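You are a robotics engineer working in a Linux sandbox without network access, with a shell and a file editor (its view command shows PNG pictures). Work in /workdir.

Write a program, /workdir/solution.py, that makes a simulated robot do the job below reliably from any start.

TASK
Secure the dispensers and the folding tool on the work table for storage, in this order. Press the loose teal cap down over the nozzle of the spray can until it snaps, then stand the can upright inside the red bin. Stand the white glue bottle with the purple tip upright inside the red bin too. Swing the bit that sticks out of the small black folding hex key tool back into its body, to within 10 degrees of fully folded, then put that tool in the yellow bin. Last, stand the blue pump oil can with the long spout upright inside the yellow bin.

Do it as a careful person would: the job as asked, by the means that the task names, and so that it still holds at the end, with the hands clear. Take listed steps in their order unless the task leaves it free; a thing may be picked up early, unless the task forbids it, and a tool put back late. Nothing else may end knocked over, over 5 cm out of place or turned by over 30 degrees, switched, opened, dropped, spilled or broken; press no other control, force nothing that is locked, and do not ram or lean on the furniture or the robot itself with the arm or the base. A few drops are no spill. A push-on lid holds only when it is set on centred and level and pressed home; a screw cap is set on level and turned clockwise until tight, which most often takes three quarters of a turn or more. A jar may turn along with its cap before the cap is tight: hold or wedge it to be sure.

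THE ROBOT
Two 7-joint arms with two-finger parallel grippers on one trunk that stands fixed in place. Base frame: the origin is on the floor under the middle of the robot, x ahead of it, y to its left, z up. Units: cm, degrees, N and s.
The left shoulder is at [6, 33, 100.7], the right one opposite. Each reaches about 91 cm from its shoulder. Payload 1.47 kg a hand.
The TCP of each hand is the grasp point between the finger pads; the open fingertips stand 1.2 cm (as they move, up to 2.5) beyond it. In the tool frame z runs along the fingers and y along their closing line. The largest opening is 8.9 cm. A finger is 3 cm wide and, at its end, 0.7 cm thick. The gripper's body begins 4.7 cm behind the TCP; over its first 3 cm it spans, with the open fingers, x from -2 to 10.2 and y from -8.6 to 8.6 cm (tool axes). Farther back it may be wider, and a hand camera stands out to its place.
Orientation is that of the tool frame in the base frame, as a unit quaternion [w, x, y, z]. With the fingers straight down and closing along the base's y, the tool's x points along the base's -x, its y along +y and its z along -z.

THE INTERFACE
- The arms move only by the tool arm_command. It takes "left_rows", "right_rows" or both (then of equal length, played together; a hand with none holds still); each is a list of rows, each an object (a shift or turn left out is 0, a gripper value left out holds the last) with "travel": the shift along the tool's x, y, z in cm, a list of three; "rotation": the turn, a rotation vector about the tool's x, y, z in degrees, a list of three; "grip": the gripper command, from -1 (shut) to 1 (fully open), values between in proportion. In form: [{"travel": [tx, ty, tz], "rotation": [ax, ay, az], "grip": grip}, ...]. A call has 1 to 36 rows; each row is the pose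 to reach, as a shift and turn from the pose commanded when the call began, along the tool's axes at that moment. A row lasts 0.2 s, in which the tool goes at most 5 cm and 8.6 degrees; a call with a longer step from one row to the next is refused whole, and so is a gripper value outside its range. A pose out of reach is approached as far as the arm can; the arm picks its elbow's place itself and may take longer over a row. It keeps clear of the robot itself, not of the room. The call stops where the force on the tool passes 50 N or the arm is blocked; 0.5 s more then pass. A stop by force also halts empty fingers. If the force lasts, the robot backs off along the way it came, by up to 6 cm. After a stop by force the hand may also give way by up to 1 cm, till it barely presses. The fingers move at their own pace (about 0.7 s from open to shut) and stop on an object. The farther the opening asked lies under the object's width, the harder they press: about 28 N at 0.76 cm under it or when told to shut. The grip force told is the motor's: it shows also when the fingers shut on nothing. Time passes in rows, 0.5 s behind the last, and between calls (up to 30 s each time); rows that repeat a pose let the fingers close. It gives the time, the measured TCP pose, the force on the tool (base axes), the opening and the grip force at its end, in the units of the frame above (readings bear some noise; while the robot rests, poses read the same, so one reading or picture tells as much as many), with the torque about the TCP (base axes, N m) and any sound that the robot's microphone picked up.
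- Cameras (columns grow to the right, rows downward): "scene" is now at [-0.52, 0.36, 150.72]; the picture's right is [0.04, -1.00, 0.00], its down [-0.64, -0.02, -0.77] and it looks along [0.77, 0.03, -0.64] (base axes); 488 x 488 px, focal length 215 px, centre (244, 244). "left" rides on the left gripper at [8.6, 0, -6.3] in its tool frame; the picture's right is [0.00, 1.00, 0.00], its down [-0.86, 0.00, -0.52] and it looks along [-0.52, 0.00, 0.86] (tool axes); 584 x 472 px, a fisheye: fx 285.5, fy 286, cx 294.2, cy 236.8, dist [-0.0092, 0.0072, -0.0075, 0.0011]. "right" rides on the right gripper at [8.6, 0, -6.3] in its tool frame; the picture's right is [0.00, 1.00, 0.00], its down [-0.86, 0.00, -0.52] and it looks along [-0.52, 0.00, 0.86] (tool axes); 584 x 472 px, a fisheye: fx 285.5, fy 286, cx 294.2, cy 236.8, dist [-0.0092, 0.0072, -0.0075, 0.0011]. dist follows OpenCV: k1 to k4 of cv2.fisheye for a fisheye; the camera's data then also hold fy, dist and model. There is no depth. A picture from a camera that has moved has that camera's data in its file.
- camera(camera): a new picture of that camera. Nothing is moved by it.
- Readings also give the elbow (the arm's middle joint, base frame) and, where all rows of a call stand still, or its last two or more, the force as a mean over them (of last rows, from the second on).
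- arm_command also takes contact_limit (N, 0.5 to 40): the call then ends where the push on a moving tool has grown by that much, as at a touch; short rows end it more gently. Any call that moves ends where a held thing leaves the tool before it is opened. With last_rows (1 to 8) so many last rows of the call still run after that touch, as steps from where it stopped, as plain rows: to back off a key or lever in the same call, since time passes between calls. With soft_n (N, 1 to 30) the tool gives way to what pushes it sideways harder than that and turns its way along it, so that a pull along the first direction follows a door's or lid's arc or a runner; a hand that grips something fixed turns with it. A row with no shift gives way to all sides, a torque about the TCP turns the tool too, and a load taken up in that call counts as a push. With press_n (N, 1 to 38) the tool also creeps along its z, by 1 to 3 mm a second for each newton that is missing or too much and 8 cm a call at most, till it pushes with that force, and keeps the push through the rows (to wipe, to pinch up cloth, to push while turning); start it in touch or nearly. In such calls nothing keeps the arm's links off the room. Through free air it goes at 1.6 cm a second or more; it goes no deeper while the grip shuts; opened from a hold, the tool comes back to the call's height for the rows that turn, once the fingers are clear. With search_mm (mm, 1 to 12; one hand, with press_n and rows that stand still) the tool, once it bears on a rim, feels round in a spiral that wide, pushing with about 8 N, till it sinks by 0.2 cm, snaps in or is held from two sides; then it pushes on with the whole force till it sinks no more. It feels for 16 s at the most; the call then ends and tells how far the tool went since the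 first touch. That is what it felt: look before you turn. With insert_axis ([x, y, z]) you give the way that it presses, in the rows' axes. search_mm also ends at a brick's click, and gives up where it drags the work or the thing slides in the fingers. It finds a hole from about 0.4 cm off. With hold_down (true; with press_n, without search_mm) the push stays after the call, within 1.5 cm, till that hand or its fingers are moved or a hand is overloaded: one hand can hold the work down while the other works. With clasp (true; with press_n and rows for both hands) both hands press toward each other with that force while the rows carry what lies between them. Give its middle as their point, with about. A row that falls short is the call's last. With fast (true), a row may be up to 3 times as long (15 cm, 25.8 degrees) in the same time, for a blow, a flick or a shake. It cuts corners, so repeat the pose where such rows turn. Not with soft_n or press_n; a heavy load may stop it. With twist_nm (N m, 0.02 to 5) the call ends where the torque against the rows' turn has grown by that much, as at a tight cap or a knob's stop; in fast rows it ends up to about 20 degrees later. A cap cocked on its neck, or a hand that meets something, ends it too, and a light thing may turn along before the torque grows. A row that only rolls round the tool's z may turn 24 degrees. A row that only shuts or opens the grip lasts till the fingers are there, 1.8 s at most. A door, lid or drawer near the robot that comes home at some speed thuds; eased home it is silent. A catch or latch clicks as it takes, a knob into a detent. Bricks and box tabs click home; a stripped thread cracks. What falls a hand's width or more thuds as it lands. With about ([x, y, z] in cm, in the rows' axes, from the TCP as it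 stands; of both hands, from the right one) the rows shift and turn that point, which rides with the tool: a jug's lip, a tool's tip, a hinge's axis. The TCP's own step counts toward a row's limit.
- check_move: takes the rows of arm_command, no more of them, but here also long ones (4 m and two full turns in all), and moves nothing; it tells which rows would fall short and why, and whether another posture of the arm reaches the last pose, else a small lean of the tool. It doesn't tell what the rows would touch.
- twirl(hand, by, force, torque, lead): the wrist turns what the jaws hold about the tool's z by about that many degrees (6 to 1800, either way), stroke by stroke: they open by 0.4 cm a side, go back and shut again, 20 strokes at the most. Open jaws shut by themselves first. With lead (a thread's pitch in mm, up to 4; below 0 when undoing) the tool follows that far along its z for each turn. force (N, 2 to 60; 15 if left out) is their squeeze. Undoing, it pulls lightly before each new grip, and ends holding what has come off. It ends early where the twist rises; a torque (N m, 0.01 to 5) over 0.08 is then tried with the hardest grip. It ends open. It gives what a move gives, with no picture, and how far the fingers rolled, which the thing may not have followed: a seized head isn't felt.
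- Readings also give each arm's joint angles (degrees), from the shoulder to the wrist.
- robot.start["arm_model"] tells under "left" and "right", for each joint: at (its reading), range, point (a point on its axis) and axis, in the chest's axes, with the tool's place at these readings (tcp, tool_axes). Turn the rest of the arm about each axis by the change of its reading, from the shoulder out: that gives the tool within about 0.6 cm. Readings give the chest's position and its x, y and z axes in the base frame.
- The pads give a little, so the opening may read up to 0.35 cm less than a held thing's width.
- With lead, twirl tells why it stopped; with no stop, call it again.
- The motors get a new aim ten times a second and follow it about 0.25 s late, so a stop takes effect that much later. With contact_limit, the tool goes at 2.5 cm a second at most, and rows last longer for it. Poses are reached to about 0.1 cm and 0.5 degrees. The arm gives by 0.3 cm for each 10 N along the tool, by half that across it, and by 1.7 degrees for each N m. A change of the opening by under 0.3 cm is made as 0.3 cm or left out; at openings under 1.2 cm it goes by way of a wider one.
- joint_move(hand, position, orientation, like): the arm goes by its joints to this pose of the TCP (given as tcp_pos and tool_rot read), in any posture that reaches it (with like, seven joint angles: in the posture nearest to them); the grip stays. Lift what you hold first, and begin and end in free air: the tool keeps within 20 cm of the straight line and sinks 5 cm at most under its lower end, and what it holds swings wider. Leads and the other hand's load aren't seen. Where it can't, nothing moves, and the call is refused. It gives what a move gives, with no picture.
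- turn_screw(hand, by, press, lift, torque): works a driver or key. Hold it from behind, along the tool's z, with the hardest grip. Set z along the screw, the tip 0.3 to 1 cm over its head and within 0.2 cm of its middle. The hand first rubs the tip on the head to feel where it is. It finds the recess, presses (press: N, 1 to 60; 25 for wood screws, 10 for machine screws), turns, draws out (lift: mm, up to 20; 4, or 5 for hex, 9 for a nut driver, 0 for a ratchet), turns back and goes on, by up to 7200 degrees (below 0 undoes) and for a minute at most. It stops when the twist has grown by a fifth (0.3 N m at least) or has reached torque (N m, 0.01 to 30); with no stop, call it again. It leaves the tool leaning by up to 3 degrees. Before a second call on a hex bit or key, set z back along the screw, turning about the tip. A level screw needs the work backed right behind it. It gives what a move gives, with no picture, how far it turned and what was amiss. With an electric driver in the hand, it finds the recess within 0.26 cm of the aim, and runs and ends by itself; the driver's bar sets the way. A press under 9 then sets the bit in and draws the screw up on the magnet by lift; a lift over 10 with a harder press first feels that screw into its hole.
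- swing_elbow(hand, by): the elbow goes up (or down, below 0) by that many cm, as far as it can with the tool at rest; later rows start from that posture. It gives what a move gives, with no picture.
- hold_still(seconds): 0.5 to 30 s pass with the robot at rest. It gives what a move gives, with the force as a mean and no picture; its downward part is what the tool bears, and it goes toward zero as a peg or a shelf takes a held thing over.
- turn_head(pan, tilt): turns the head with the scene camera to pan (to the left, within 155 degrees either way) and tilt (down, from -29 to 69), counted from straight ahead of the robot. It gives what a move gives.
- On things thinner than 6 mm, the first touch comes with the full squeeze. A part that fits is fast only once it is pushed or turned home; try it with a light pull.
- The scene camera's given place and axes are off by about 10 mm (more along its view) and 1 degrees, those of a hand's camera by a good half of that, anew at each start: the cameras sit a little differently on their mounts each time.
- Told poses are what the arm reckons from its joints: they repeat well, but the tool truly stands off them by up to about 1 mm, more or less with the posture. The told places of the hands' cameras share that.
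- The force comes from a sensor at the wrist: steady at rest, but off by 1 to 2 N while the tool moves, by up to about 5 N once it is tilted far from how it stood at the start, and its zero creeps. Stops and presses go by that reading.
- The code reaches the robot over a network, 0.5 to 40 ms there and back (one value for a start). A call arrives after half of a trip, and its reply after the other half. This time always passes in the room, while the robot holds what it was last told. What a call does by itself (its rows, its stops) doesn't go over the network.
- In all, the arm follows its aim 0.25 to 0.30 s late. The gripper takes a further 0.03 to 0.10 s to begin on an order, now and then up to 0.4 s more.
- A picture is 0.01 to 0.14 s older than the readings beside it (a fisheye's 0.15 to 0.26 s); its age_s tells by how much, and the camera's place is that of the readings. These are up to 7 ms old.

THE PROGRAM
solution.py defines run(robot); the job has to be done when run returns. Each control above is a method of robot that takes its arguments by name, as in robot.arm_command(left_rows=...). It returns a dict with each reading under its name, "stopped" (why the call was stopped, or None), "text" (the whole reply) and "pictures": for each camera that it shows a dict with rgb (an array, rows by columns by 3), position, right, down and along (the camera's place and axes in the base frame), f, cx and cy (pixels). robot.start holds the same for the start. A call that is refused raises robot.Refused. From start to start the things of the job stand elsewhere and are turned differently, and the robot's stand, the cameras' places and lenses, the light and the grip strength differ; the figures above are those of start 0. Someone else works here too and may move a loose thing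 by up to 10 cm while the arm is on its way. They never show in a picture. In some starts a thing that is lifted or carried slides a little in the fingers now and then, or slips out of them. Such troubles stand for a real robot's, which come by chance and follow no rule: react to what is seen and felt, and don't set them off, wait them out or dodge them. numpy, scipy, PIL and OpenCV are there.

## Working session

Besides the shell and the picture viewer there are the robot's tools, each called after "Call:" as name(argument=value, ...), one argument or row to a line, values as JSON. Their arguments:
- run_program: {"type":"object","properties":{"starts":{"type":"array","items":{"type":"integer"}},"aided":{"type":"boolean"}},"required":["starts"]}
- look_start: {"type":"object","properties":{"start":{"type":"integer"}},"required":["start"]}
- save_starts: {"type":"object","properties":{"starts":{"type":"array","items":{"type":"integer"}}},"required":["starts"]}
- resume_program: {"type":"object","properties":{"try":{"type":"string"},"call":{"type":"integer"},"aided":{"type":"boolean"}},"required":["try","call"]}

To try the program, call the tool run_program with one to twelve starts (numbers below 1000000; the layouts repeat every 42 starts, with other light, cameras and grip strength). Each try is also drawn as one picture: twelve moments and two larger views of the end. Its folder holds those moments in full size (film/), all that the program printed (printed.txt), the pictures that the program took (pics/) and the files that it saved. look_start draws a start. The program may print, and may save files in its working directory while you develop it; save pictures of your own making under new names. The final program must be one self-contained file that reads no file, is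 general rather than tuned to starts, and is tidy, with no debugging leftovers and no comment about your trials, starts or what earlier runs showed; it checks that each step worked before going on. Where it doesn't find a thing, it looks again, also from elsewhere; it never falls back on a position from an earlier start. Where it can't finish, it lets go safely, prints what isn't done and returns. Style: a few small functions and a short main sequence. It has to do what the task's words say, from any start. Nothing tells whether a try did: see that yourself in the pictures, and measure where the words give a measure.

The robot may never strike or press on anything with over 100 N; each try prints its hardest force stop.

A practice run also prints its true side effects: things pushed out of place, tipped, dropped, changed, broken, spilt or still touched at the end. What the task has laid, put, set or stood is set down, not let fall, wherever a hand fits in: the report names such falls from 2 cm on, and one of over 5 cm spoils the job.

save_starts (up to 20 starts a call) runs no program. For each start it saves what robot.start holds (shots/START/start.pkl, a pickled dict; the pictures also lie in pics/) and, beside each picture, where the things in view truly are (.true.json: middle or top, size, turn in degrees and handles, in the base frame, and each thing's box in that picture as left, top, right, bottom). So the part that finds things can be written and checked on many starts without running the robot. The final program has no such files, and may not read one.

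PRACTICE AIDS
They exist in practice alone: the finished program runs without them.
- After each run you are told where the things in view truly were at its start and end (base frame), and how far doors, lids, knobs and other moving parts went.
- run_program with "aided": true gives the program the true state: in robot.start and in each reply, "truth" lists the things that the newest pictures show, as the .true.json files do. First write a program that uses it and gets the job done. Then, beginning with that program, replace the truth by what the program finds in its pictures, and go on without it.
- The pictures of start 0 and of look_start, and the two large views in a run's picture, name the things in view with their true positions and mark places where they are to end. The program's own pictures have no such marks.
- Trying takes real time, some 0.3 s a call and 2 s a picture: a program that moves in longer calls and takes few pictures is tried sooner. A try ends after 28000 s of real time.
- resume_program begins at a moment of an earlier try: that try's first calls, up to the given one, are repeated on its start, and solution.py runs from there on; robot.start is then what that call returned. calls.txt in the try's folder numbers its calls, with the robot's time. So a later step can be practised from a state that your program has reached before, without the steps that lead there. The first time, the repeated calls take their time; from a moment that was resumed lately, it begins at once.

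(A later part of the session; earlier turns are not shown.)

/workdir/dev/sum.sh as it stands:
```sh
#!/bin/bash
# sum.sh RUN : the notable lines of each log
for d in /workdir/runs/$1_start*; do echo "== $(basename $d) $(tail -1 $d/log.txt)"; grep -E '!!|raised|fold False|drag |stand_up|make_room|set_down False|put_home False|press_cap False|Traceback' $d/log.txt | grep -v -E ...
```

Call:
run_program(
  starts=[110,114,115,126,127,128,129,130,131,132],
  aided=true,
)

```text
start 110: the program ran to its end; ended at 473 s after 296 calls; force stops 0; side effects: none; picture: runs/048_start110/film.png
truly, at the start (base frame, cm): contact cleaner can middle [58.1, 6.9, 79.6], turned -97.0 degrees; glue bottle middle [57.9, -21.0, 80.2], turned 86.0 degrees; folding hex key tool middle [77.2, 19.0, 72.6], turned -3.0 degrees; parts bin middle [67.6, 45.0, 77.7], turned 96.0 degrees; oil can middle [85.7, -44.3, 80.8], turned 142.0 degrees; parts bin top [67.6, 45.0, 71.9], turned 96.0 degrees
truly, at the end (base frame, cm): contact cleaner can middle [71.8, -9.8, 80.0], turned -95.0 degrees; parts bin top [72.1, -3.5, 71.9], turned -4.0 degrees; glue bottle middle [72.1, -1.1, 80.6], turned -18.0 degrees; folding hex key tool middle [72.4, 43.4, 73.0], turned -173.0 degrees; parts bin middle [67.6, 45.0, 77.7], turned 96.0 degrees; oil can middle [66.3, 42.7, 81.2], turned 138.0 degrees; grey fan plug middle [60.0, -67.5, 93.0], turned 180.0 degrees
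truly, parts that move: fold-out cross-head bit turns from 0 (shut) to 180 (open) degrees: 178 at the start, -0 to 178 on the way, 0.2 at the end; five millimetre hex key turns from 0 (shut) to 180 (open) degrees: 0 at the start, 0 to 0.1 on the way, 0.1 at the end; six millimetre hex key turns from 0 (shut) to 180 (open) degrees: 0 at the start, 0 to 0.1 on the way, 0.1 at the end; three millimetre hex key turns from 0 (shut) to 180 (open) degrees: 0 at the start, 0 to 0.1 on the way, 0.1 at the end; two millimetre hex key turns from 0 (shut) to 180 (open) degrees: 0 at the start, 0 to 0.1 on the way, 0.1 at the end; four millimetre hex key turns from 0 (shut) to 180 (open) degrees: 0 at the start, 0 to 0.1 on the way, 0.1 at the end; hand vacuum switch turns from -11 (shut) to 11 (open) degrees: -11 at the start, -11 to -11 on the way, -11 at the end; dust cup release button slides from 0 (shut) to 3 (open) mm: -0 at the start, -0 to -0 on the way, -0 at the end

start 114: the program ran to its end; ended at 1007 s after 654 calls; force stops 0; side effects: none; picture: runs/048_start114/film.png
truly, at the start (base frame, cm): contact cleaner can middle [43.3, 27.3, 79.6], turned 119.0 degrees; parts bin top [35.9, -3.7, 71.9], turned 119.0 degrees; glue bottle middle [37.5, -21.2, 80.2], turned 141.0 degrees; fold-out cross-head bit middle [34.6, 15.1, 72.5], turned to 178.0 degrees (shut 0.0, open 180.0); folding hex key tool middle [39.7, 16.6, 72.6], turned 109.0 degrees; parts bin middle [36.2, 51.3, 77.7], turned -99.0 degrees; oil can middle [56.5, -52.1, 80.9], turned 1.0 degrees; parts bin top [36.2, 51.3, 71.9], turned -99.0 degrees; parts bin middle [35.9, -3.7, 77.7], turned 119.0 degrees; lid middle [32.0, 28.0, 73.8], turned 90.0 degrees; spare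 nozzle wheel middle [27.7, -5.8, 72.4], turned 119.0 degrees; spare nozzle wheel middle [31.0, -10.3, 72.4], turned 119.0 degrees
truly, at the end (base frame, cm): contact cleaner can middle [41.7, -0.7, 80.0], turned 117.0 degrees; glue bottle middle [34.9, -6.4, 80.6], turned 118.0 degrees; fold-out cross-head bit middle [31.1, 48.8, 73.1], turned to 0.7 degrees (shut 0.0, open 180.0); folding hex key tool middle [31.5, 50.1, 73.0], turned 172.0 degrees; parts bin middle [36.2, 51.3, 77.7], turned -99.0 degrees; oil can middle [55.3, -53.0, 80.9], turned 4.0 degrees; parts bin top [36.2, 51.3, 71.9], turned -99.0 degrees; grey fan plug middle [30.0, -67.5, 93.0], turned -180.0 degrees; three millimetre hex key middle [30.3, 48.2, 73.1], turned to 3.5 degrees (shut 0.0, open 180.0); four millimetre hex key middle [32.8, 52.0, 73.0], turned to 3.3 degrees (shut 0.0, open 180.0); five millimetre hex key middle [32.1, 52.1, 73.0], turned to 3.4 degrees (shut 0.0, open 180.0); six millimetre hex key middle [31.2, 52.3, 72.9], turned to 5.5 degrees (shut 0.0, open 180.0); fan cord middle [50.5, -54.5, 74.9]
truly, parts that move: fold-out cross-head bit turns from 0 (shut) to 180 (open) degrees: 178 at the start, -0 to 178 on the way, 0.7 at the end; six millimetre hex key turns from 0 (shut) to 180 (open) degrees: 0 at the start, 0 to 5.5 on the way, 5.5 at the end; five millimetre hex key turns from 0 (shut) to 180 (open) degrees: 0 at the start, 0 to 3.4 on the way, 3.4 at the end; hand vacuum switch turns from -11 (shut) to 11 (open) degrees: -11 at the start, -11 to -11 on the way, -11 at the end; dust cup release button slides from 0 (shut) to 3 (open) mm: -0 at the start, -0 to -0 on the way, -0 at the end; fan rotor turns from 0 (shut) to 360 (open) degrees: -0 at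 the start, -0 to -0 on the way, -0 at the end; four millimetre hex key turns from 0 (shut) to 180 (open) degrees: 0 at the start, 0 to 3.3 on the way, 3.3 at the end; three millimetre hex key turns from 0 (shut) to 180 (open) degrees: 0 at the start, 0 to 3.5 on the way, 3.5 at the end
Stopped: the oil can could not be put in the yellow bin. Not done: standing the oil can in the yellow bin

start 115: the program ran to its end; ended at 509 s after 322 calls; force stops 0; side effects: none; picture: runs/048_start115/film.png
truly, at the start (base frame, cm): contact cleaner can middle [71.1, 21.3, 79.6], turned -36.0 degrees; parts bin top [61.2, -12.2, 71.9], turned -74.0 degrees; glue bottle middle [52.2, -45.3, 80.2], turned -87.0 degrees; folding hex key tool middle [69.0, 12.6, 72.6], turned -83.0 degrees; parts bin middle [63.1, 41.9, 77.7], turned -67.0 degrees; oil can middle [73.6, -48.6, 80.8], turned -57.0 degrees; parts bin top [63.1, 41.9, 71.9], turned -67.0 degrees; parts bin middle [61.2, -12.2, 77.7], turned -74.0 degrees; spare nozzle wheel middle [67.4, -6.7, 72.4], turned -74.0 degrees; spare nozzle wheel middle [69.6, -11.8, 72.4], turned -74.0 degrees
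truly, at the end (base frame, cm): contact cleaner can middle [54.5, -11.9, 80.0], turned -34.0 degrees; parts bin top [61.2, -12.2, 71.9], turned -74.0 degrees; glue bottle middle [63.3, -11.6, 80.6], turned -73.0 degrees; folding hex key tool middle [58.3, 41.5, 73.0], turned -157.0 degrees; parts bin middle [63.1, 41.9, 77.7], turned -67.0 degrees; oil can middle [63.3, 44.6, 81.2], turned -24.0 degrees; parts bin top [63.1, 41.9, 71.9], turned -67.0 degrees; grey fan plug middle [55.0, -72.5, 93.0], turned -180.0 degrees; lid middle [54.5, -11.9, 87.2], turned 92.0 degrees; six millimetre hex key middle [57.0, 43.2, 72.9], turned to 4.1 degrees (shut 0.0, open 180.0); five millimetre hex key middle [57.8, 43.6, 72.9], turned to 4.2 degrees (shut 0.0, open 180.0)
truly, parts that move: fold-out cross-head bit turns from 0 (shut) to 180 (open) degrees: 178 at the start, -0 to 178 on the way, 0.1 at the end; five millimetre hex key turns from 0 (shut) to 180 (open) degrees: 0 at the start, 0 to 4.2 on the way, 4.2 at the end; six millimetre hex key turns from 0 (shut) to 180 (open) degrees: 0 at the start, 0 to 4.1 on the way, 4.1 at the end; four millimetre hex key turns from 0 (shut) to 180 (open) degrees: 0 at the start, 0 to 4.4 on the way, 4.4 at the end; three millimetre hex key turns from 0 (shut) to 180 (open) degrees: 0 at the start, 0 to 2.4 on the way, 2.4 at the end; fan rotor turns from 0 (shut) to 360 (open) degrees: -0 at the start, -0 to -0 on the way, -0 at the end; hand vacuum switch turns from -11 (shut) to 11 (open) degrees: -11 at the start, -11 to -11 on the way, -11 at the end; two millimetre hex key turns from 0 (shut) to 180 (open) degrees: 0 at the start, 0 to 2 on the way, 2 at the end

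start 126: the program ran to its end; ended at 555 s after 369 calls; force stops 0; side effects: none; picture: runs/048_start126/film.png
truly, at the start (base frame, cm): contact cleaner can middle [60.6, 7.5, 79.6], turned -45.0 degrees; glue bottle middle [71.9, -36.4, 80.2], turned -20.0 degrees; folding hex key tool middle [71.6, 16.9, 72.6], turned 35.0 degrees; parts bin middle [65.0, 37.1, 77.7], turned -147.0 degrees; oil can middle [76.3, -55.2, 80.8], turned 32.0 degrees; parts bin middle [67.8, -13.7, 77.7], turned -161.0 degrees
truly, at the end (base frame, cm): contact cleaner can middle [65.6, -7.9, 80.0], turned -46.0 degrees; glue bottle middle [68.1, -15.3, 80.6], turned 65.0 degrees; fold-out cross-head bit middle [61.9, 41.0, 72.9], turned to -0.0 degrees (shut 0.0, open 180.0); folding hex key tool middle [60.9, 40.1, 73.0], turned 124.0 degrees; parts bin middle [64.9, 37.3, 77.7], turned -147.0 degrees; oil can middle [66.7, 30.8, 81.2], turned 76.0 degrees; parts bin top [64.9, 37.3, 71.9], turned -147.0 degrees
truly, parts that move: fold-out cross-head bit turns from 0 (shut) to 180 (open) degrees: 178 at the start, -0 to 178 on the way, -0 at the end; five millimetre hex key turns from 0 (shut) to 180 (open) degrees: 0 at the start, 0 to 6.6 on the way, 0.3 at the end; six millimetre hex key turns from 0 (shut) to 180 (open) degrees: 0 at the start, 0 to 6.8 on the way, 1.3 at the end; four millimetre hex key turns from 0 (shut) to 180 (open) degrees: 0 at the start, 0 to 6.3 on the way, -0 at the end; three millimetre hex key turns from 0 (shut) to 180 (open) degrees: 0 at the start, 0 to 8.1 on the way, -0 at the end; two millimetre hex key turns from 0 (shut) to 180 (open) degrees: 0 at the start, 0 to 4.6 on the way, -0 at the end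; hand vacuum switch turns from -11 (shut) to 11 (open) degrees: -11 at the start, -11 to -11 on the way, -11 at the end; dust cup release button slides from 0 (shut) to 3 (open) mm: -0 at the start, -0 to -0 on the way, -0 at the end

start 127: the program ran to its end; ended at 468 s after 298 calls; force stops 0; side effects: none; picture: runs/048_start127/film.png
truly, at the start (base frame, cm): contact cleaner can middle [52.3, 4.5, 79.6], turned 19.0 degrees; parts bin top [55.5, -14.3, 71.9], turned 98.0 degrees; glue bottle middle [50.0, -35.5, 80.2], turned -84.0 degrees; folding hex key tool middle [65.1, 10.7, 72.6], turned -23.0 degrees; parts bin middle [55.6, 39.3, 77.7], turned 123.0 degrees; oil can middle [52.4, -55.2, 80.8], turned 89.0 degrees; parts bin top [55.6, 39.3, 71.9], turned 123.0 degrees; lid middle [52.0, 18.0, 73.8], turned 90.0 degrees; parts bin middle [55.5, -14.3, 77.7], turned 98.0 degrees; spare nozzle wheel middle [48.6, -18.8, 72.4], turned 98.0 degrees
truly, at the end (base frame, cm): contact cleaner can middle [61.5, -13.1, 80.0], turned 17.0 degrees; parts bin top [55.5, -14.3, 71.9], turned 98.0 degrees; glue bottle middle [53.0, -12.7, 80.6], turned -83.0 degrees; fold-out cross-head bit middle [59.4, 41.6, 73.1], turned to 0.1 degrees (shut 0.0, open 180.0); folding hex key tool middle [59.9, 42.9, 73.0], turned 168.0 degrees; parts bin middle [55.6, 39.3, 77.7], turned 123.0 degrees; oil can middle [51.6, 34.1, 81.2], turned 81.0 degrees; grey fan plug middle [50.0, -77.5, 93.0], turned -180.0 degrees; three millimetre hex key middle [58.5, 41.0, 73.1], turned to 0.1 degrees (shut 0.0, open 180.0)
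truly, parts that move: fold-out cross-head bit turns from 0 (shut) to 180 (open) degrees: 178 at the start, -0 to 178 on the way, 0.1 at the end; five millimetre hex key turns from 0 (shut) to 180 (open) degrees: 0 at the start, 0 to 0.1 on the way, 0.1 at the end; six millimetre hex key turns from 0 (shut) to 180 (open) degrees: 0 at the start, 0 to 0.1 on the way, 0.1 at the end; hand vacuum switch turns from -11 (shut) to 11 (open) degrees: -11 at the start, -11 to -11 on the way, -11 at the end; four millimetre hex key turns from 0 (shut) to 180 (open) degrees: 0 at the start, 0 to 0.1 on the way, 0.1 at the end; three millimetre hex key turns from 0 (shut) to 180 (open) degrees: 0 at the start, 0 to 0.1 on the way, 0.1 at the end; dust cup release button slides from 0 (shut) to 3 (open) mm: -0 at the start, -0 to -0 on the way, -0 at the end; fan rotor turns from 0 (shut) to 360 (open) degrees: -0 at the start, -0 to -0 on the way, -0 at the end

start 128: the program ran to its end; ended at 511 s after 335 calls; force stops 0; side effects: none; picture: runs/048_start128/film.png
truly, at the start (base frame, cm): contact cleaner can middle [56.0, 13.1, 79.6], turned 95.0 degrees; parts bin top [62.8, -2.8, 71.9], turned -89.0 degrees; glue bottle middle [56.1, -26.3, 80.2], turned 2.0 degrees; folding hex key tool middle [67.9, 20.9, 72.6], turned -154.0 degrees; parts bin middle [60.1, 38.6, 77.7], turned -72.0 degrees; oil can middle [53.9, -51.6, 80.8], turned -86.0 degrees; parts bin top [60.1, 38.6, 71.9], turned -72.0 degrees
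truly, at the end (base frame, cm): contact cleaner can middle [56.7, -3.0, 80.0], turned 97.0 degrees; glue bottle middle [64.4, -4.9, 80.6], turned 2.0 degrees; folding hex key tool middle [55.6, 38.4, 73.0], turned -162.0 degrees; parts bin middle [60.1, 38.6, 77.7], turned -72.0 degrees; oil can middle [60.5, 41.2, 81.2], turned -29.0 degrees; parts bin top [60.1, 38.6, 71.9], turned -72.0 degrees; grey fan plug middle [55.0, -72.5, 93.0], turned -180.0 degrees; six millimetre hex key middle [54.4, 40.3, 73.0], turned to 0.1 degrees (shut 0.0, open 180.0); five millimetre hex key middle [55.2, 40.5, 73.0], turned to 0.1 degrees (shut 0.0, open 180.0)
truly, parts that move: fold-out cross-head bit turns from 0 (shut) to 180 (open) degrees: 178 at the start, -0 to 178 on the way, 0.2 at the end; six millimetre hex key turns from 0 (shut) to 180 (open) degrees: 0 at the start, 0 to 0.1 on the way, 0.1 at the end; five millimetre hex key turns from 0 (shut) to 180 (open) degrees: 0 at the start, 0 to 0.1 on the way, 0.1 at the end; fan rotor turns from 0 (shut) to 360 (open) degrees: -0 at the start, -0 to -0 on the way, -0 at the end; hand vacuum switch turns from -11 (shut) to 11 (open) degrees: -11 at the start, -11 to -11 on the way, -11 at the end; four millimetre hex key turns from 0 (shut) to 180 (open) degrees: 0 at the start, 0 to 0.1 on the way, 0.1 at the end; two millimetre hex key turns from 0 (shut) to 180 (open) degrees: 0 at the start, 0 to 0.1 on the way, 0.1 at the end; three millimetre hex key turns from 0 (shut) to 180 (open) degrees: 0 at the start, 0 to 0.1 on the way, 0.1 at the end

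start 129: the program ran to its end; ended at 531 s after 354 calls; force stops 0; side effects: none; picture: runs/048_start129/film.png
truly, at the start (base frame, cm): contact cleaner can middle [53.8, 13.2, 79.6], turned -88.0 degrees; glue bottle middle [65.5, -27.8, 80.2], turned -102.0 degrees; folding hex key tool middle [70.9, 14.0, 72.6], turned -122.0 degrees; parts bin middle [58.3, 44.1, 77.7], turned 23.0 degrees; oil can middle [59.9, -47.2, 80.8], turned -8.0 degrees; lid middle [57.0, 23.0, 73.8], turned 90.0 degrees; parts bin middle [61.0, -7.9, 77.7], turned 163.0 degrees
truly, at the end (base frame, cm): contact cleaner can middle [63.1, -2.1, 80.0], turned -91.0 degrees; parts bin top [61.0, -7.9, 71.9], turned 163.0 degrees; glue bottle middle [60.6, -9.5, 80.6], turned -107.0 degrees; fold-out cross-head bit middle [59.0, 37.4, 73.1], turned to 0.1 degrees (shut 0.0, open 180.0); folding hex key tool middle [59.7, 38.6, 73.0], turned 158.0 degrees; parts bin middle [58.3, 44.1, 77.7], turned 23.0 degrees; oil can middle [55.0, 43.4, 81.2], turned 77.0 degrees; grey fan plug middle [55.0, -72.5, 93.0], turned 180.0 degrees
truly, parts that move: fold-out cross-head bit turns from 0 (shut) to 180 (open) degrees: 178 at the start, -0 to 178.2 on the way, 0.1 at the end; six millimetre hex key turns from 0 (shut) to 180 (open) degrees: 0 at the start, 0 to 9.4 on the way, 9.4 at the end; five millimetre hex key turns from 0 (shut) to 180 (open) degrees: 0 at the start, 0 to 8 on the way, 8 at the end; fan rotor turns from 0 (shut) to 360 (open) degrees: -0 at the start, -0 to -0 on the way, -0 at the end; hand vacuum switch turns from -11 (shut) to 11 (open) degrees: -11 at the start, -11 to -11 on the way, -11 at the end; four millimetre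 hex key turns from 0 (shut) to 180 (open) degrees: 0 at the start, 0 to 8.4 on the way, 8.4 at the end; two millimetre hex key turns from 0 (shut) to 180 (open) degrees: 0 at the start, 0 to 7.9 on the way, 7.9 at the end; three millimetre hex key turns from 0 (shut) to 180 (open) degrees: 0 at the start, 0 to 7.9 on the way, 7.9 at the end

start 130: the program ran to its end; ended at 475 s after 296 calls; force stops 0; side effects: none; picture: runs/048_start130/film.png
truly, at the start (base frame, cm): contact cleaner can middle [70.5, 23.6, 79.6], turned -85.0 degrees; glue bottle middle [67.3, -23.9, 80.2], turned 168.0 degrees; fold-out cross-head bit middle [56.2, 13.8, 72.5], turned to 178.0 degrees (shut 0.0, open 180.0); folding hex key tool middle [53.6, 18.4, 72.6], turned -149.0 degrees; parts bin middle [63.1, 47.8, 77.7], turned 38.0 degrees; oil can middle [58.2, -50.8, 80.8], turned -131.0 degrees; parts bin middle [65.4, -3.4, 77.7], turned 8.0 degrees
truly, at the end (base frame, cm): contact cleaner can middle [66.4, -9.7, 80.0], turned -92.0 degrees; parts bin top [65.4, -3.4, 71.9], turned 8.0 degrees; glue bottle middle [65.0, -1.9, 80.6], turned 142.0 degrees; fold-out cross-head bit middle [65.9, 44.5, 73.1], turned to 0.3 degrees (shut 0.0, open 180.0); folding hex key tool middle [67.0, 45.1, 73.0], turned 127.0 degrees; parts bin middle [63.1, 47.8, 77.7], turned 38.0 degrees; oil can middle [61.5, 53.3, 81.2], turned -100.0 degrees; parts bin top [63.1, 47.8, 71.9], turned 38.0 degrees; grey fan plug middle [55.0, -67.5, 93.0], turned -180.0 degrees
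truly, parts that move: fold-out cross-head bit turns from 0 (shut) to 180 (open) degrees: 178 at the start, -0 to 178 on the way, 0.3 at the end; four millimetre hex key turns from 0 (shut) to 180 (open) degrees: 0 at the start, 0 to 0.1 on the way, 0.1 at the end; five millimetre hex key turns from 0 (shut) to 180 (open) degrees: 0 at the start, 0 to 0.1 on the way, 0.1 at the end; six millimetre hex key turns from 0 (shut) to 180 (open) degrees: 0 at the start, 0 to 0.1 on the way, 0.1 at the end; three millimetre hex key turns from 0 (shut) to 180 (open) degrees: 0 at the start, 0 to 0.1 on the way, 0.1 at the end; fan rotor turns from 0 (shut) to 360 (open) degrees: -0 at the start, -0 to -0 on the way, -0 at the end; two millimetre hex key turns from 0 (shut) to 180 (open) degrees: 0 at the start, 0 to 0.1 on the way, 0.1 at the end; hand vacuum switch turns from -11 (shut) to 11 (open) degrees: -11 at the start, -11 to -11 on the way, -11 at the end

start 131: the program ran to its end; ended at 457 s after 294 calls; force stops 0; side effects: none; picture: runs/048_start131/film.png
truly, at the start (base frame, cm): contact cleaner can middle [71.8, 21.6, 79.6], turned -24.0 degrees; parts bin top [61.9, -3.9, 71.9], turned 71.0 degrees; glue bottle middle [61.4, -29.6, 80.2], turned 142.0 degrees; folding hex key tool middle [57.3, 13.0, 72.6], turned -153.0 degrees; parts bin middle [60.8, 40.1, 77.7], turned -3.0 degrees; oil can middle [66.4, -54.8, 80.8], turned -16.0 degrees; parts bin middle [61.9, -3.9, 77.7], turned 71.0 degrees
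truly, at the end (base frame, cm): contact cleaner can middle [67.8, -6.0, 80.0], turned -28.0 degrees; glue bottle middle [59.7, -5.5, 80.6], turned 130.0 degrees; fold-out cross-head bit middle [61.0, 33.9, 73.1], turned to 0.5 degrees (shut 0.0, open 180.0); folding hex key tool middle [59.8, 34.5, 73.0], turned -108.0 degrees; parts bin middle [60.8, 40.1, 77.7], turned -3.0 degrees; oil can middle [58.8, 41.6, 81.2], turned 39.0 degrees; grey fan plug middle [55.0, -72.5, 93.0], turned 180.0 degrees
truly, parts that move: fold-out cross-head bit turns from 0 (shut) to 180 (open) degrees: 178 at the start, -0 to 178 on the way, 0.5 at the end; five millimetre hex key turns from 0 (shut) to 180 (open) degrees: 0 at the start, 0 to 0.1 on the way, 0.1 at the end; six millimetre hex key turns from 0 (shut) to 180 (open) degrees: 0 at the start, 0 to 0.1 on the way, 0.1 at the end; four millimetre hex key turns from 0 (shut) to 180 (open) degrees: 0 at the start, 0 to 0.1 on the way, 0.1 at the end; fan rotor turns from 0 (shut) to 360 (open) degrees: -0 at the start, -0 to -0 on the way, -0 at the end; hand vacuum switch turns from -11 (shut) to 11 (open) degrees: -11 at the start, -11 to -11 on the way, -11 at the end; three millimetre hex key turns from 0 (shut) to 180 (open) degrees: 0 at the start, 0 to 0.1 on the way, 0.1 at the end; two millimetre hex key turns from 0 (shut) to 180 (open) degrees: 0 at the start, 0 to 0.1 on the way, 0.1 at the end

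start 132: the program ran to its end; ended at 115 s after 88 calls; force stops 0; side effects: none; picture: runs/048_start132/film.png
truly, at the start (base frame, cm): contact cleaner can middle [51.8, 28.3, 79.6], turned -17.0 degrees; parts bin top [43.3, -1.3, 71.9], turned 86.0 degrees; glue bottle middle [40.4, -18.7, 80.2], turned 150.0 degrees; fold-out cross-head bit middle [40.9, 19.3, 72.5], turned to 178.0 degrees (shut 0.0, open 180.0); folding hex key tool middle [46.1, 18.6, 72.6], turned 84.0 degrees; parts bin middle [39.4, 52.5, 77.7], turned 103.0 degrees; oil can middle [60.8, -45.0, 80.8], turned -175.0 degrees; parts bin top [39.4, 52.5, 71.9], turned 103.0 degrees; parts bin middle [43.3, -1.3, 77.7], turned 86.0 degrees; lid middle [37.0, 33.0, 73.8], turned 90.0 degrees; spare nozzle wheel middle [35.3, 1.2, 72.4], turned 86.0 degrees; spare nozzle wheel middle [35.6, -4.3, 72.4], turned 86.0 degrees; hand vacuum cord middle [62.6, -2.5, 72.1]; five millimetre hex key middle [48.1, 18.1, 72.7], turned to 0.0 degrees (shut 0.0, open 180.0); two millimetre hex key middle [43.9, 17.9, 72.6], turned to 0.0 degrees (shut 0.0, open 180.0); six millimetre hex key middle [48.2, 19.0, 72.7], turned to 0.0 degrees (shut 0.0, open 180.0)
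truly, at the end (base frame, cm): contact cleaner can middle [51.8, 28.3, 79.6], turned -17.0 degrees; parts bin top [43.3, -1.3, 71.9], turned 86.0 degrees; glue bottle middle [40.4, -18.7, 80.2], turned 150.0 degrees; fold-out cross-head bit middle [40.9, 19.3, 72.5], turned to 178.0 degrees (shut 0.0, open 180.0); folding hex key tool middle [46.1, 18.6, 72.6], turned 84.0 degrees; parts bin middle [39.4, 52.5, 77.7], turned 103.0 degrees; oil can middle [60.8, -45.0, 80.8], turned -175.0 degrees; parts bin top [39.4, 52.5, 71.9], turned 103.0 degrees; grey fan plug middle [35.0, -62.5, 93.0], turned 180.0 degrees; lid middle [37.0, 33.0, 73.8], turned 90.0 degrees; fan cord middle [55.8, -49.3, 74.9]
truly, parts that move: fold-out cross-head bit turns from 0 (shut) to 180 (open) degrees: 178 at the start, 178 to 178 on the way, 178 at the end; five millimetre hex key turns from 0 (shut) to 180 (open) degrees: 0 at the start, 0 to 0 on the way, 0 at the end; two millimetre hex key turns from 0 (shut) to 180 (open) degrees: 0 at the start, 0 to 0 on the way, 0 at the end; six millimetre hex key turns from 0 (shut) to 180 (open) degrees: 0 at the start, 0 to 0 on the way, 0 at the end; hand vacuum switch turns from -11 (shut) to 11 (open) degrees: -11 at the start, -11 to -11 on the way, -11 at the end; fan rotor turns from 0 (shut) to 360 (open) degrees: -0 at the start, -0 to -0 on the way, -0 at the end; three millimetre hex key turns from 0 (shut) to 180 (open) degrees: 0 at the start, 0 to 0 on the way, 0 at the end; four millimetre hex key turns from 0 (shut) to 180 (open) degrees: 0 at the start, 0 to 0 on the way, 0 at the end
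Stopped: the oil can cannot be found. Not done: finding the things; capping the spray can; standing the can in the red bin; standing the glue in the red bin; folding the tool and putting it in the yellow bin; standing the oil can in the yellow bin
```

```bash
cd /workdir; dev/sum.sh 048 | cut -c1-150 | head -70
```

```text
== 048_start110 [296 473s] real 749
== 048_start114 [654 1007s] real 1529
[188 263s]   !! arm_command stopped in row 11 (right hand): the held thing left the tool thud
[191 267s] fold raised Lost('the tool is not in the fingers')
Traceback (most recent call last):
== 048_start115 [322 509s] real 828
[182 260s]   !! arm_command stopped in row 11 (left hand): the held thing left the tool; 
[185 264s] fold raised Lost('the tool is not in the fingers')
== 048_start126 [369 555s] real 945
[179 246s]   !! arm_command stopped in row 24 (left hand): the held thing left the tool; 
[182 251s] fold raised Lost('the tool is not in the fingers')
[205 284s]   !! arm_command stopped in row 10 (left hand): the held thing left the tool; 
[208 287s] fold raised Lost('the tool is not in the fingers')
[241 358s]   !! arm_command stopped in row 7 (left hand): the held thing left the tool;  
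== 048_start127 [298 468s] real 778
== 048_start128 [335 511s] real 863
[75 94s] make_room  (1s)
== 048_start129 [354 531s] real 879
[189 254s]   !! arm_command stopped in row 4 (left hand): the held thing left the tool;  
[192 258s] fold raised Lost('the tool is not in the fingers')
[215 290s]   !! arm_command stopped in row 10 (left hand): the held thing left the tool; 
[218 294s] fold raised Lost('the tool is not in the fingers')
== 048_start130 [296 475s] real 775
== 048_start131 [294 457s] real 776
== 048_start132 [88 114s] real 234
Traceback (most recent call last):
```

```bash
cd /workdir; grep -v '^ ' runs/048_start132/log.txt | cut -c1-180 | head -30; echo; grep -E 'oil can|height' runs/048_start114/log.txt | grep -v fallen | cut -c1-160 | head -40
```

```text
[43 44s]   see red bin n10 q 0.93 [43.37 -1.39 71.61] face 0.53/0.00 yaw -4 tilt 0  err [ 0.07 -0.09] 0.0 ttilt 0
[43 44s]   see yellow bin n10 q 0.96 [39.41 52.42 71.61] face 0.30/0.00 yaw 13 tilt 0  err [ 0.01 -0.08] -0.0 ttilt 0
[43 44s]   see oil can n10 q 0.00 [30.84  0.03 71.62] face 0.00/0.00 yaw -136 tilt 3  err [-27.07  45.28] 39.3 ttilt 0
[50 53s]   see oil can n2 q 0.00 [30.84  0.03 71.61] face 0.00/0.00 yaw -136 tilt 0 moved 0.0 err [-27.07  45.28] 39.3 ttilt 0
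[50 53s]   see fallen oil can n2 q 0.00 lean 86 ttilt 0 err [-29.57  38.65  -2.29]
[56 61s]   see oil can n4 q 0.00 [30.84  0.03 71.61] face 0.00/0.00 yaw -136 tilt 0 moved 0.0 err [-27.07  45.28] 39.3 ttilt 0
[56 61s]   see fallen oil can n4 q 0.00 lean 99 ttilt 0 err [-30.91  42.7   -4.57]
[87 97s]   see oil can n10 q 0.00 [30.31  1.16 71.51] face 0.00/0.00 yaw -160 tilt 22 moved 1.3 err [-27.6   46.41] 14.9 ttilt 0
[87 97s]   see fallen oil can n10 q 0.15 lean 39 ttilt 0 err [10.9  39.76  6.07]
Traceback (most recent call last):
<run_path>.Trouble: the oil can cannot be found
[88 114s] real 234

[43 47s]   see oil can n10 q 0.70 [ 59.93 -52.95  71.39] face 0.80/0.03 yaw 0 tilt 4  err [ 0.53 -0.9 ] -1.0 ttilt 6
[43 47s] height 71.41 area [ 25.  80. -60.  70.] free 378 [array([ 0.08,  0.18,  0.54,  0.44,  0.41, -0.22]), array([-0.04, -0.26, -0.43, -0.22,  0.19, -0.23])]
[292 442s]   see oil can n2 q 0.74 [ 59.69 -52.56  71.42] face 0.78/0.08 yaw -1 tilt 3 moved 0.5 err [ 0.29 -0.51] -2.1 ttilt 6
[292 442s] plan oil can homes NONE (1s)
[292 442s] plan oil can onward_spots right grasp [0] gap 3.0 (6s)
[297 460s]   see oil can n1 q 0.69 [ 59.46 -52.7   71.42] face 0.83/0.17 yaw 0 tilt 4 moved 0.3 err [ 0.06 -0.65] -0.9 ttilt 6
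[299 465s]   hold oil can r w 1.73 F [0.6 1.  0.4] z -0.16
[301 467s]   let_go oil can w 1.73 z -0.27 at [ 57.25 -52.02]
[303 469s] pick raised Lost('the oil can is not in the fingers')
[317 485s]   see oil can n2 q 0.70 [ 59.61 -52.78  71.43] face 0.21/0.08 yaw -6 tilt 4 moved 0.2 err [ 0.41 -0.63] -6.9 ttilt 6
[317 485s] plan oil can homes NONE (1s)
[317 485s] plan oil can onward_spots right grasp [0] gap 3.0 (5s)
[322 501s]   see oil can n1 q 0.67 [ 59.48 -52.78  71.43] face 0.83/0.17 yaw 1 tilt 4 moved 0.1 err [ 0.28 -0.63] 0.4 ttilt 6
[324 505s]   hold oil can r w 1.73 F [0.2 0.9 0.3] z -0.14
[326 507s]   let_go oil can w 1.73 z -0.3 at [ 57.12 -51.82]
[328 510s] pick raised Lost('the oil can is not in the fingers')
[342 523s]   see oil can n2 q 0.71 [ 59.5  -52.77  71.43] face 0.18/0.08 yaw -7 tilt 4 moved 0.1 err [ 0.3  -0.62] -7.9 ttilt 6
[342 523s] plan oil can homes NONE (1s)
[342 523s] plan oil can onward_spots right grasp [0] gap 3.0 (4s)
[347 537s]   see oil can n1 q 0.63 [ 59.3  -52.8   71.43] face 0.83/0.17 yaw 1 tilt 4 moved 0.2 err [ 0.11 -0.65] 0.4 ttilt 6
[349 542s]   hold oil can r w 1.73 F [0.2 1.1 0.4] z -0.13
[351 544s]   let_go oil can w 1.73 z -0.26 at [ 57.17 -51.88]
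[353 546s] pick raised Lost('the oil can is not in the fingers')
[367 560s]   see oil can n2 q 0.67 [ 59.46 -52.83  71.43] face 0.18/0.09 yaw -6 tilt 4 moved 0.1 err [ 0.36 -0.63] -7.9 ttilt 6
[367 560s] plan oil can homes NONE (1s)
[367 560s] plan oil can onward_spots right grasp [0] gap 3.0 (4s)
[372 574s]   see oil can n1 q 0.67 [ 59.13 -52.85  71.42] face 0.83/0.17 yaw 2 tilt 4 moved 0.3 err [ 0.03 -0.65] 0.5 ttilt 6
[374 578s]   hold oil can r w 1.73 F [0.  1.3 0.7] z -0.09
[376 580s]   let_go oil can w 1.73 z -0.23 at [ 57.03 -51.99]
[378 583s] pick raised Lost('the oil can is not in the fingers')
[392 596s]   see oil can n2 q 0.71 [ 59.38 -52.84  71.42] face 0.18/0.09 yaw -6 tilt 4 moved 0.1 err [ 0.28 -0.54] -7.9 ttilt 6
[392 596s] plan oil can homes NONE (1s)
[392 596s] plan oil can onward_spots right grasp [0] gap 3.0 (4s)
[397 609s]   see oil can n1 q 0.65 [ 58.74 -52.91  71.42] face 0.80/0.07 yaw 3 tilt 3 moved 0.6 err [-0.36 -0.61] 1.1 ttilt 6
[399 613s]   hold oil can r w 1.73 F [0.1 0.4 0.4] z -0.13
[401 615s]   let_go oil can w 1.73 z -0.24 at [ 57.   -52.02]
[403 618s] pick raised Lost('the oil can is not in the fingers')
[417 631s]   see oil can n2 q 0.69 [ 59.3  -52.93  71.43] face 0.18/0.09 yaw -6 tilt 4 moved 0.1 err [ 0.41 -0.58] -9.1 ttilt 6
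[417 631s] plan oil can homes NONE (1s)
[417 631s] plan oil can onward_spots right grasp [0] gap 3.0 (5s)
```

```bash
cd /workdir && wc -l src/*.py && cat src/g_bench.py
```

```text
  121 src/a_head.py
  383 src/b_view.py
   24 src/c_hand.py
   63 src/d_arm.py
   91 src/e_rig.py
  249 src/f_plan.py
  180 src/g_bench.py
  576 src/h_job.py
 1687 total


# ---------------------------------------------------------------- the work table

# Poses of the left hand for an overview, from the table's front edge: position, heading and
# tilt. The right hand mirrors them.
OVERVIEW = [((6, 12, 35), -45, 15), ((10, 14, 34), -30, 50), ((14, 28, 34), 45, 10),
            ((8, 44, 35), 35, 42), ((0, 33, 40), 0, 25)]
GRID = np.dstack(np.mgrid[10:110., -90:80.])
SEEN = .55      # the share of its outline that must show for a thing to count as found
SEEN_AGAIN = .35    # and the share that will do where it was expected
FALLEN = 11     # a thing that leans by more does not stand


class Bench:
    """The two hands and what is known of the table before them."""

    def __init__(self, robot):
        self.hands = Hand(robot, 'left'), Hand(robot, 'right')
        self.things = {}    # the pose of each thing
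        self.tried = []     # poses that a hand had better not aim for again
        self.height = self.area = self.wall = self.free = self.clutter = None

    def other(self, hand):
        return self.hands[hand is self.hands[0]]

    def busy(self):
        return [hand for hand in self.hands if hand.load]

    def heard(self, sound):
        return any(sound in hand.heard for hand in self.hands)

    def park(self, hand):
        pose = shift(36, 42 * hand.arm.sign, 112) @ pointing(15 * hand.arm.sign, 5)
        if apart(hand.pose, pose) > 2:
            hand.swing(pose)

    def views_from(self, hand, poses):
        self.park(self.other(hand))
        views = []
        for pose in poses:
            hand.swing(pose)
            views.append(hand.look())
        return views

    def overview(self, hand):
        front, sign = np.clip(self.area[0], 33, 50), hand.arm.sign
        return self.views_from(hand, [shift(front + x, sign * y, self.height + z) @ pointing(sign * heading, tilt)
                                      for (x, y, z), heading, tilt in OVERVIEW])

    def survey(self):
        """Calibrate the cameras, measure the table and get a first idea of where things are."""
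        for hand in self.hands:
            hand.glide(shift(z=max(0, 112 - hand.pose[2, 3])) @ hand.pose)
        first = self.views_from(self.hands[0], [shift(40, y, 112) @ pointing(0, 35) for y in (10, 22, 34)])
        self.measure_top(first, calibrate(first)[1])
        views, points = [], []
        for hand in self.hands:
            own = self.overview(hand)
            hand.mount, seen = calibrate(own)
            views, points = views + own, points + [seen]
        bare = self.measure_top(views, np.vstack(points))
        for name in ('red bin', 'yellow bin', 'oil can', 'glue', 'cap', 'can', 'tool'):
            self.things[name], quality = recognise(name, views, self.height, self.area, self.taken(name))
            if quality < SEEN_AGAIN:
                self.locate(name)
        self.free, self.clutter = self.free_spots(bare), self.measure_clutter(views)

    def measure_top(self, views, points):
        """Find the table's height, its edges and the wall on its right; gives where it is bare."""
        self.height = table_height(points)
        x, y = GRID.transpose(2, 0, 1)
        bare = share(views, 'wood', np.dstack([x, y, 0 * x + self.height])) > .35
        top = cv2.morphologyEx(bare.astype(np.uint8), cv2.MORPH_OPEN, np.ones((7, 7), np.uint8))
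        _, labels, sizes, _ = cv2.connectedComponentsWithStats(top)
        top = labels == 1 + np.argmax(sizes[1:, cv2.CC_STAT_AREA])
        front = np.percentile([line[on].min() for line, on in zip(x.T, top.T) if on.any()], 15)
        right = np.percentile([line[on].min() for line, on in zip(y, top) if on.any()], 20)
        self.area, self.wall = (front, front + 55, right, 70), right - 7
        return bare

    def free_spots(self, bare):
        """Places on the table with no clutter near them."""
        for pose in self.taken(None):
            bare |= np.linalg.norm(GRID - pose[:2, 3], axis=2) < 5
        free = cv2.erode(bare.astype(np.uint8), cv2.getStructuringElement(cv2.MORPH_ELLIPSE, (13, 13)))
        return GRID[::3, ::3][free[::3, ::3] > 0]

    def measure_clutter(self, views):
        """How high other things stand among the job's: as high as no view sees the table through them."""
        x, y = GRID.transpose(2, 0, 1)
        feet, span = np.dstack([x, y, 0 * x + self.height]), [pose[1, 3] for pose in self.things.values()]
        hidden = np.array([share(views, 'wood', feet + [0, 0, z]) < .3 for z in range(1, 30)])
        known = binary_fill_holes(room(feet[:, :, None], self.things, -200) < 3)
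        among = (x > self.area[0] + 3) & (y > min(span)) & (y < max(span)) & ~known
        tops = np.maximum(np.cumprod(hidden, 0).sum(0), 1.2 * hidden[:17].sum(0)) * among
        return cv2.dilate(cv2.medianBlur(np.uint8(tops), 3), np.ones((7, 7), np.uint8))

    def skyline(self, name):
        """For each cell of GRID, the height that a thing has to stay over while it is carried."""
        points = np.moveaxis(np.mgrid[10:110., -90:80., 0:22.], 0, -1) + [0, 0, self.height]
        blocked = room(points[..., None, :], self.without(name), -200) < 1.8
        return self.height + LOW + np.maximum((blocked * np.arange(-1, 21)).max(2), self.clutter)

    def taken(self, name):
        """The poses of the small things other than this one."""
        return [pose for other, pose in self.things.items() if other != name and 'bin' not in other]

    def without(self, *names):
        return {name: pose for name, pose in self.things.items() if name not in names}

    def spot(self, name, views, radius, least=SEEN):
        """A thing's pose if the views show it on the table within a radius of where it was, else None."""
        was, limits = upright(name, self.things[name]), np.reshape(self.area, (2, 2)) + [-3, 3]
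        was[2, 3] = self.floor(name)
        area = np.ravel([np.clip(np.clip(at, *ends) + [-radius, radius], *ends)
                         for at, ends in zip(was[:2, 3], limits)])
        pose, quality = recognise(name, views, was[2, 3], area, [] if 'bin' in name else self.taken(name), was)
        if name in TARGETS and len(views) > 1 and quality < .8:
            fallen, better = recognise_fallen(name, views, was[2, 3], area)
            plain = better > max(quality + .04, least + (.1 if name == 'tool' else -.1))
            if plain and lean_of(fallen) > (50 if name == 'cap' else FALLEN):
                return fallen
        stayed = apart(pose, self.things[name]) < 1.8 and 'bin' not in name
        return pose if quality > (SEEN_AGAIN if stayed else least) else None

    def note(self, name, pose):
        """Take down a thing's new pose; what is in a bin goes along with it."""
        motion = pose @ np.linalg.inv(self.things[name])
        if 'bin' in name and angle(pose, self.things[name]) < 90:
            for other in [other for other in self.things if self.inside(other, name)]:
                self.things[other] = upright(other, motion @ self.things[other])
        self.things[name] = pose

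    def inside(self, name, container):
        x, y, _ = (np.linalg.inv(self.things[container]) @ self.things[name])[:3, 3]
        return 'bin' not in name and abs(x) < 10 and abs(y) < 6

    def stowed(self, name):
        return self.inside(name, 'red bin') or self.inside(name, 'yellow bin')

    def floor(self, name):
        return self.height + BIN_FLOOR * self.stowed(name)

    def views_over(self, name, aside):
        """Two views down on a thing, taken so far to either side of it."""
        middle = place(self.things[name], [(0, 0, 8 * (name in NECKS))])[0]
        hand, chosen = self.hands[int(middle[1] < -2)], []
        over = shift(*middle[:2], self.height + CLEAR) @ turn(z=hand.arm.azimuth(shift(*middle)))
        for side in (aside, -aside):
            poses = np.array([over @ shift(-aside - back, side) @ pointing(0, tilt)
                              for back in (-3, 3, 9, -10, 16) for tilt in (28, 15, 42, 0)])
            poses[:, 1, 3] = np.maximum(poses[:, 1, 3], self.wall + 11)
            chosen.append(poses[np.argmax(np.minimum(hand.arm.solve(poses)[1], 8))])
        return self.views_from(hand, chosen)

    def look_at(self, name):
        """Find a thing near where it was, from more sides unless it plainly stands; gives the views."""
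        views = []
        for aside in 6.5, 11:
            views += self.views_over(name, aside)
            if (pose := self.spot(name, views, 2.3 * aside)) is not None:
                self.note(name, pose)
                if lean_of(pose) < FALLEN or len(views) > 2:
                    return views

    def locate(self, name):
        """Find a thing anew, if need be anywhere on the table; gives the views of it."""
        if views := self.look_at(name):
            return views
        pose = self.spot(name, sum(map(self.overview, self.hands), []), 70, SEEN / 2)
        if pose is not None:
            self.note(name, pose)
            if views := self.look_at(name):
                return views
        raise Trouble(f'the {name} cannot be found')


def upright(name, pose):
    return shift(*pose[:3, 3]) @ turn(z=0 if name in ROUND else yaw_of(pose))
```

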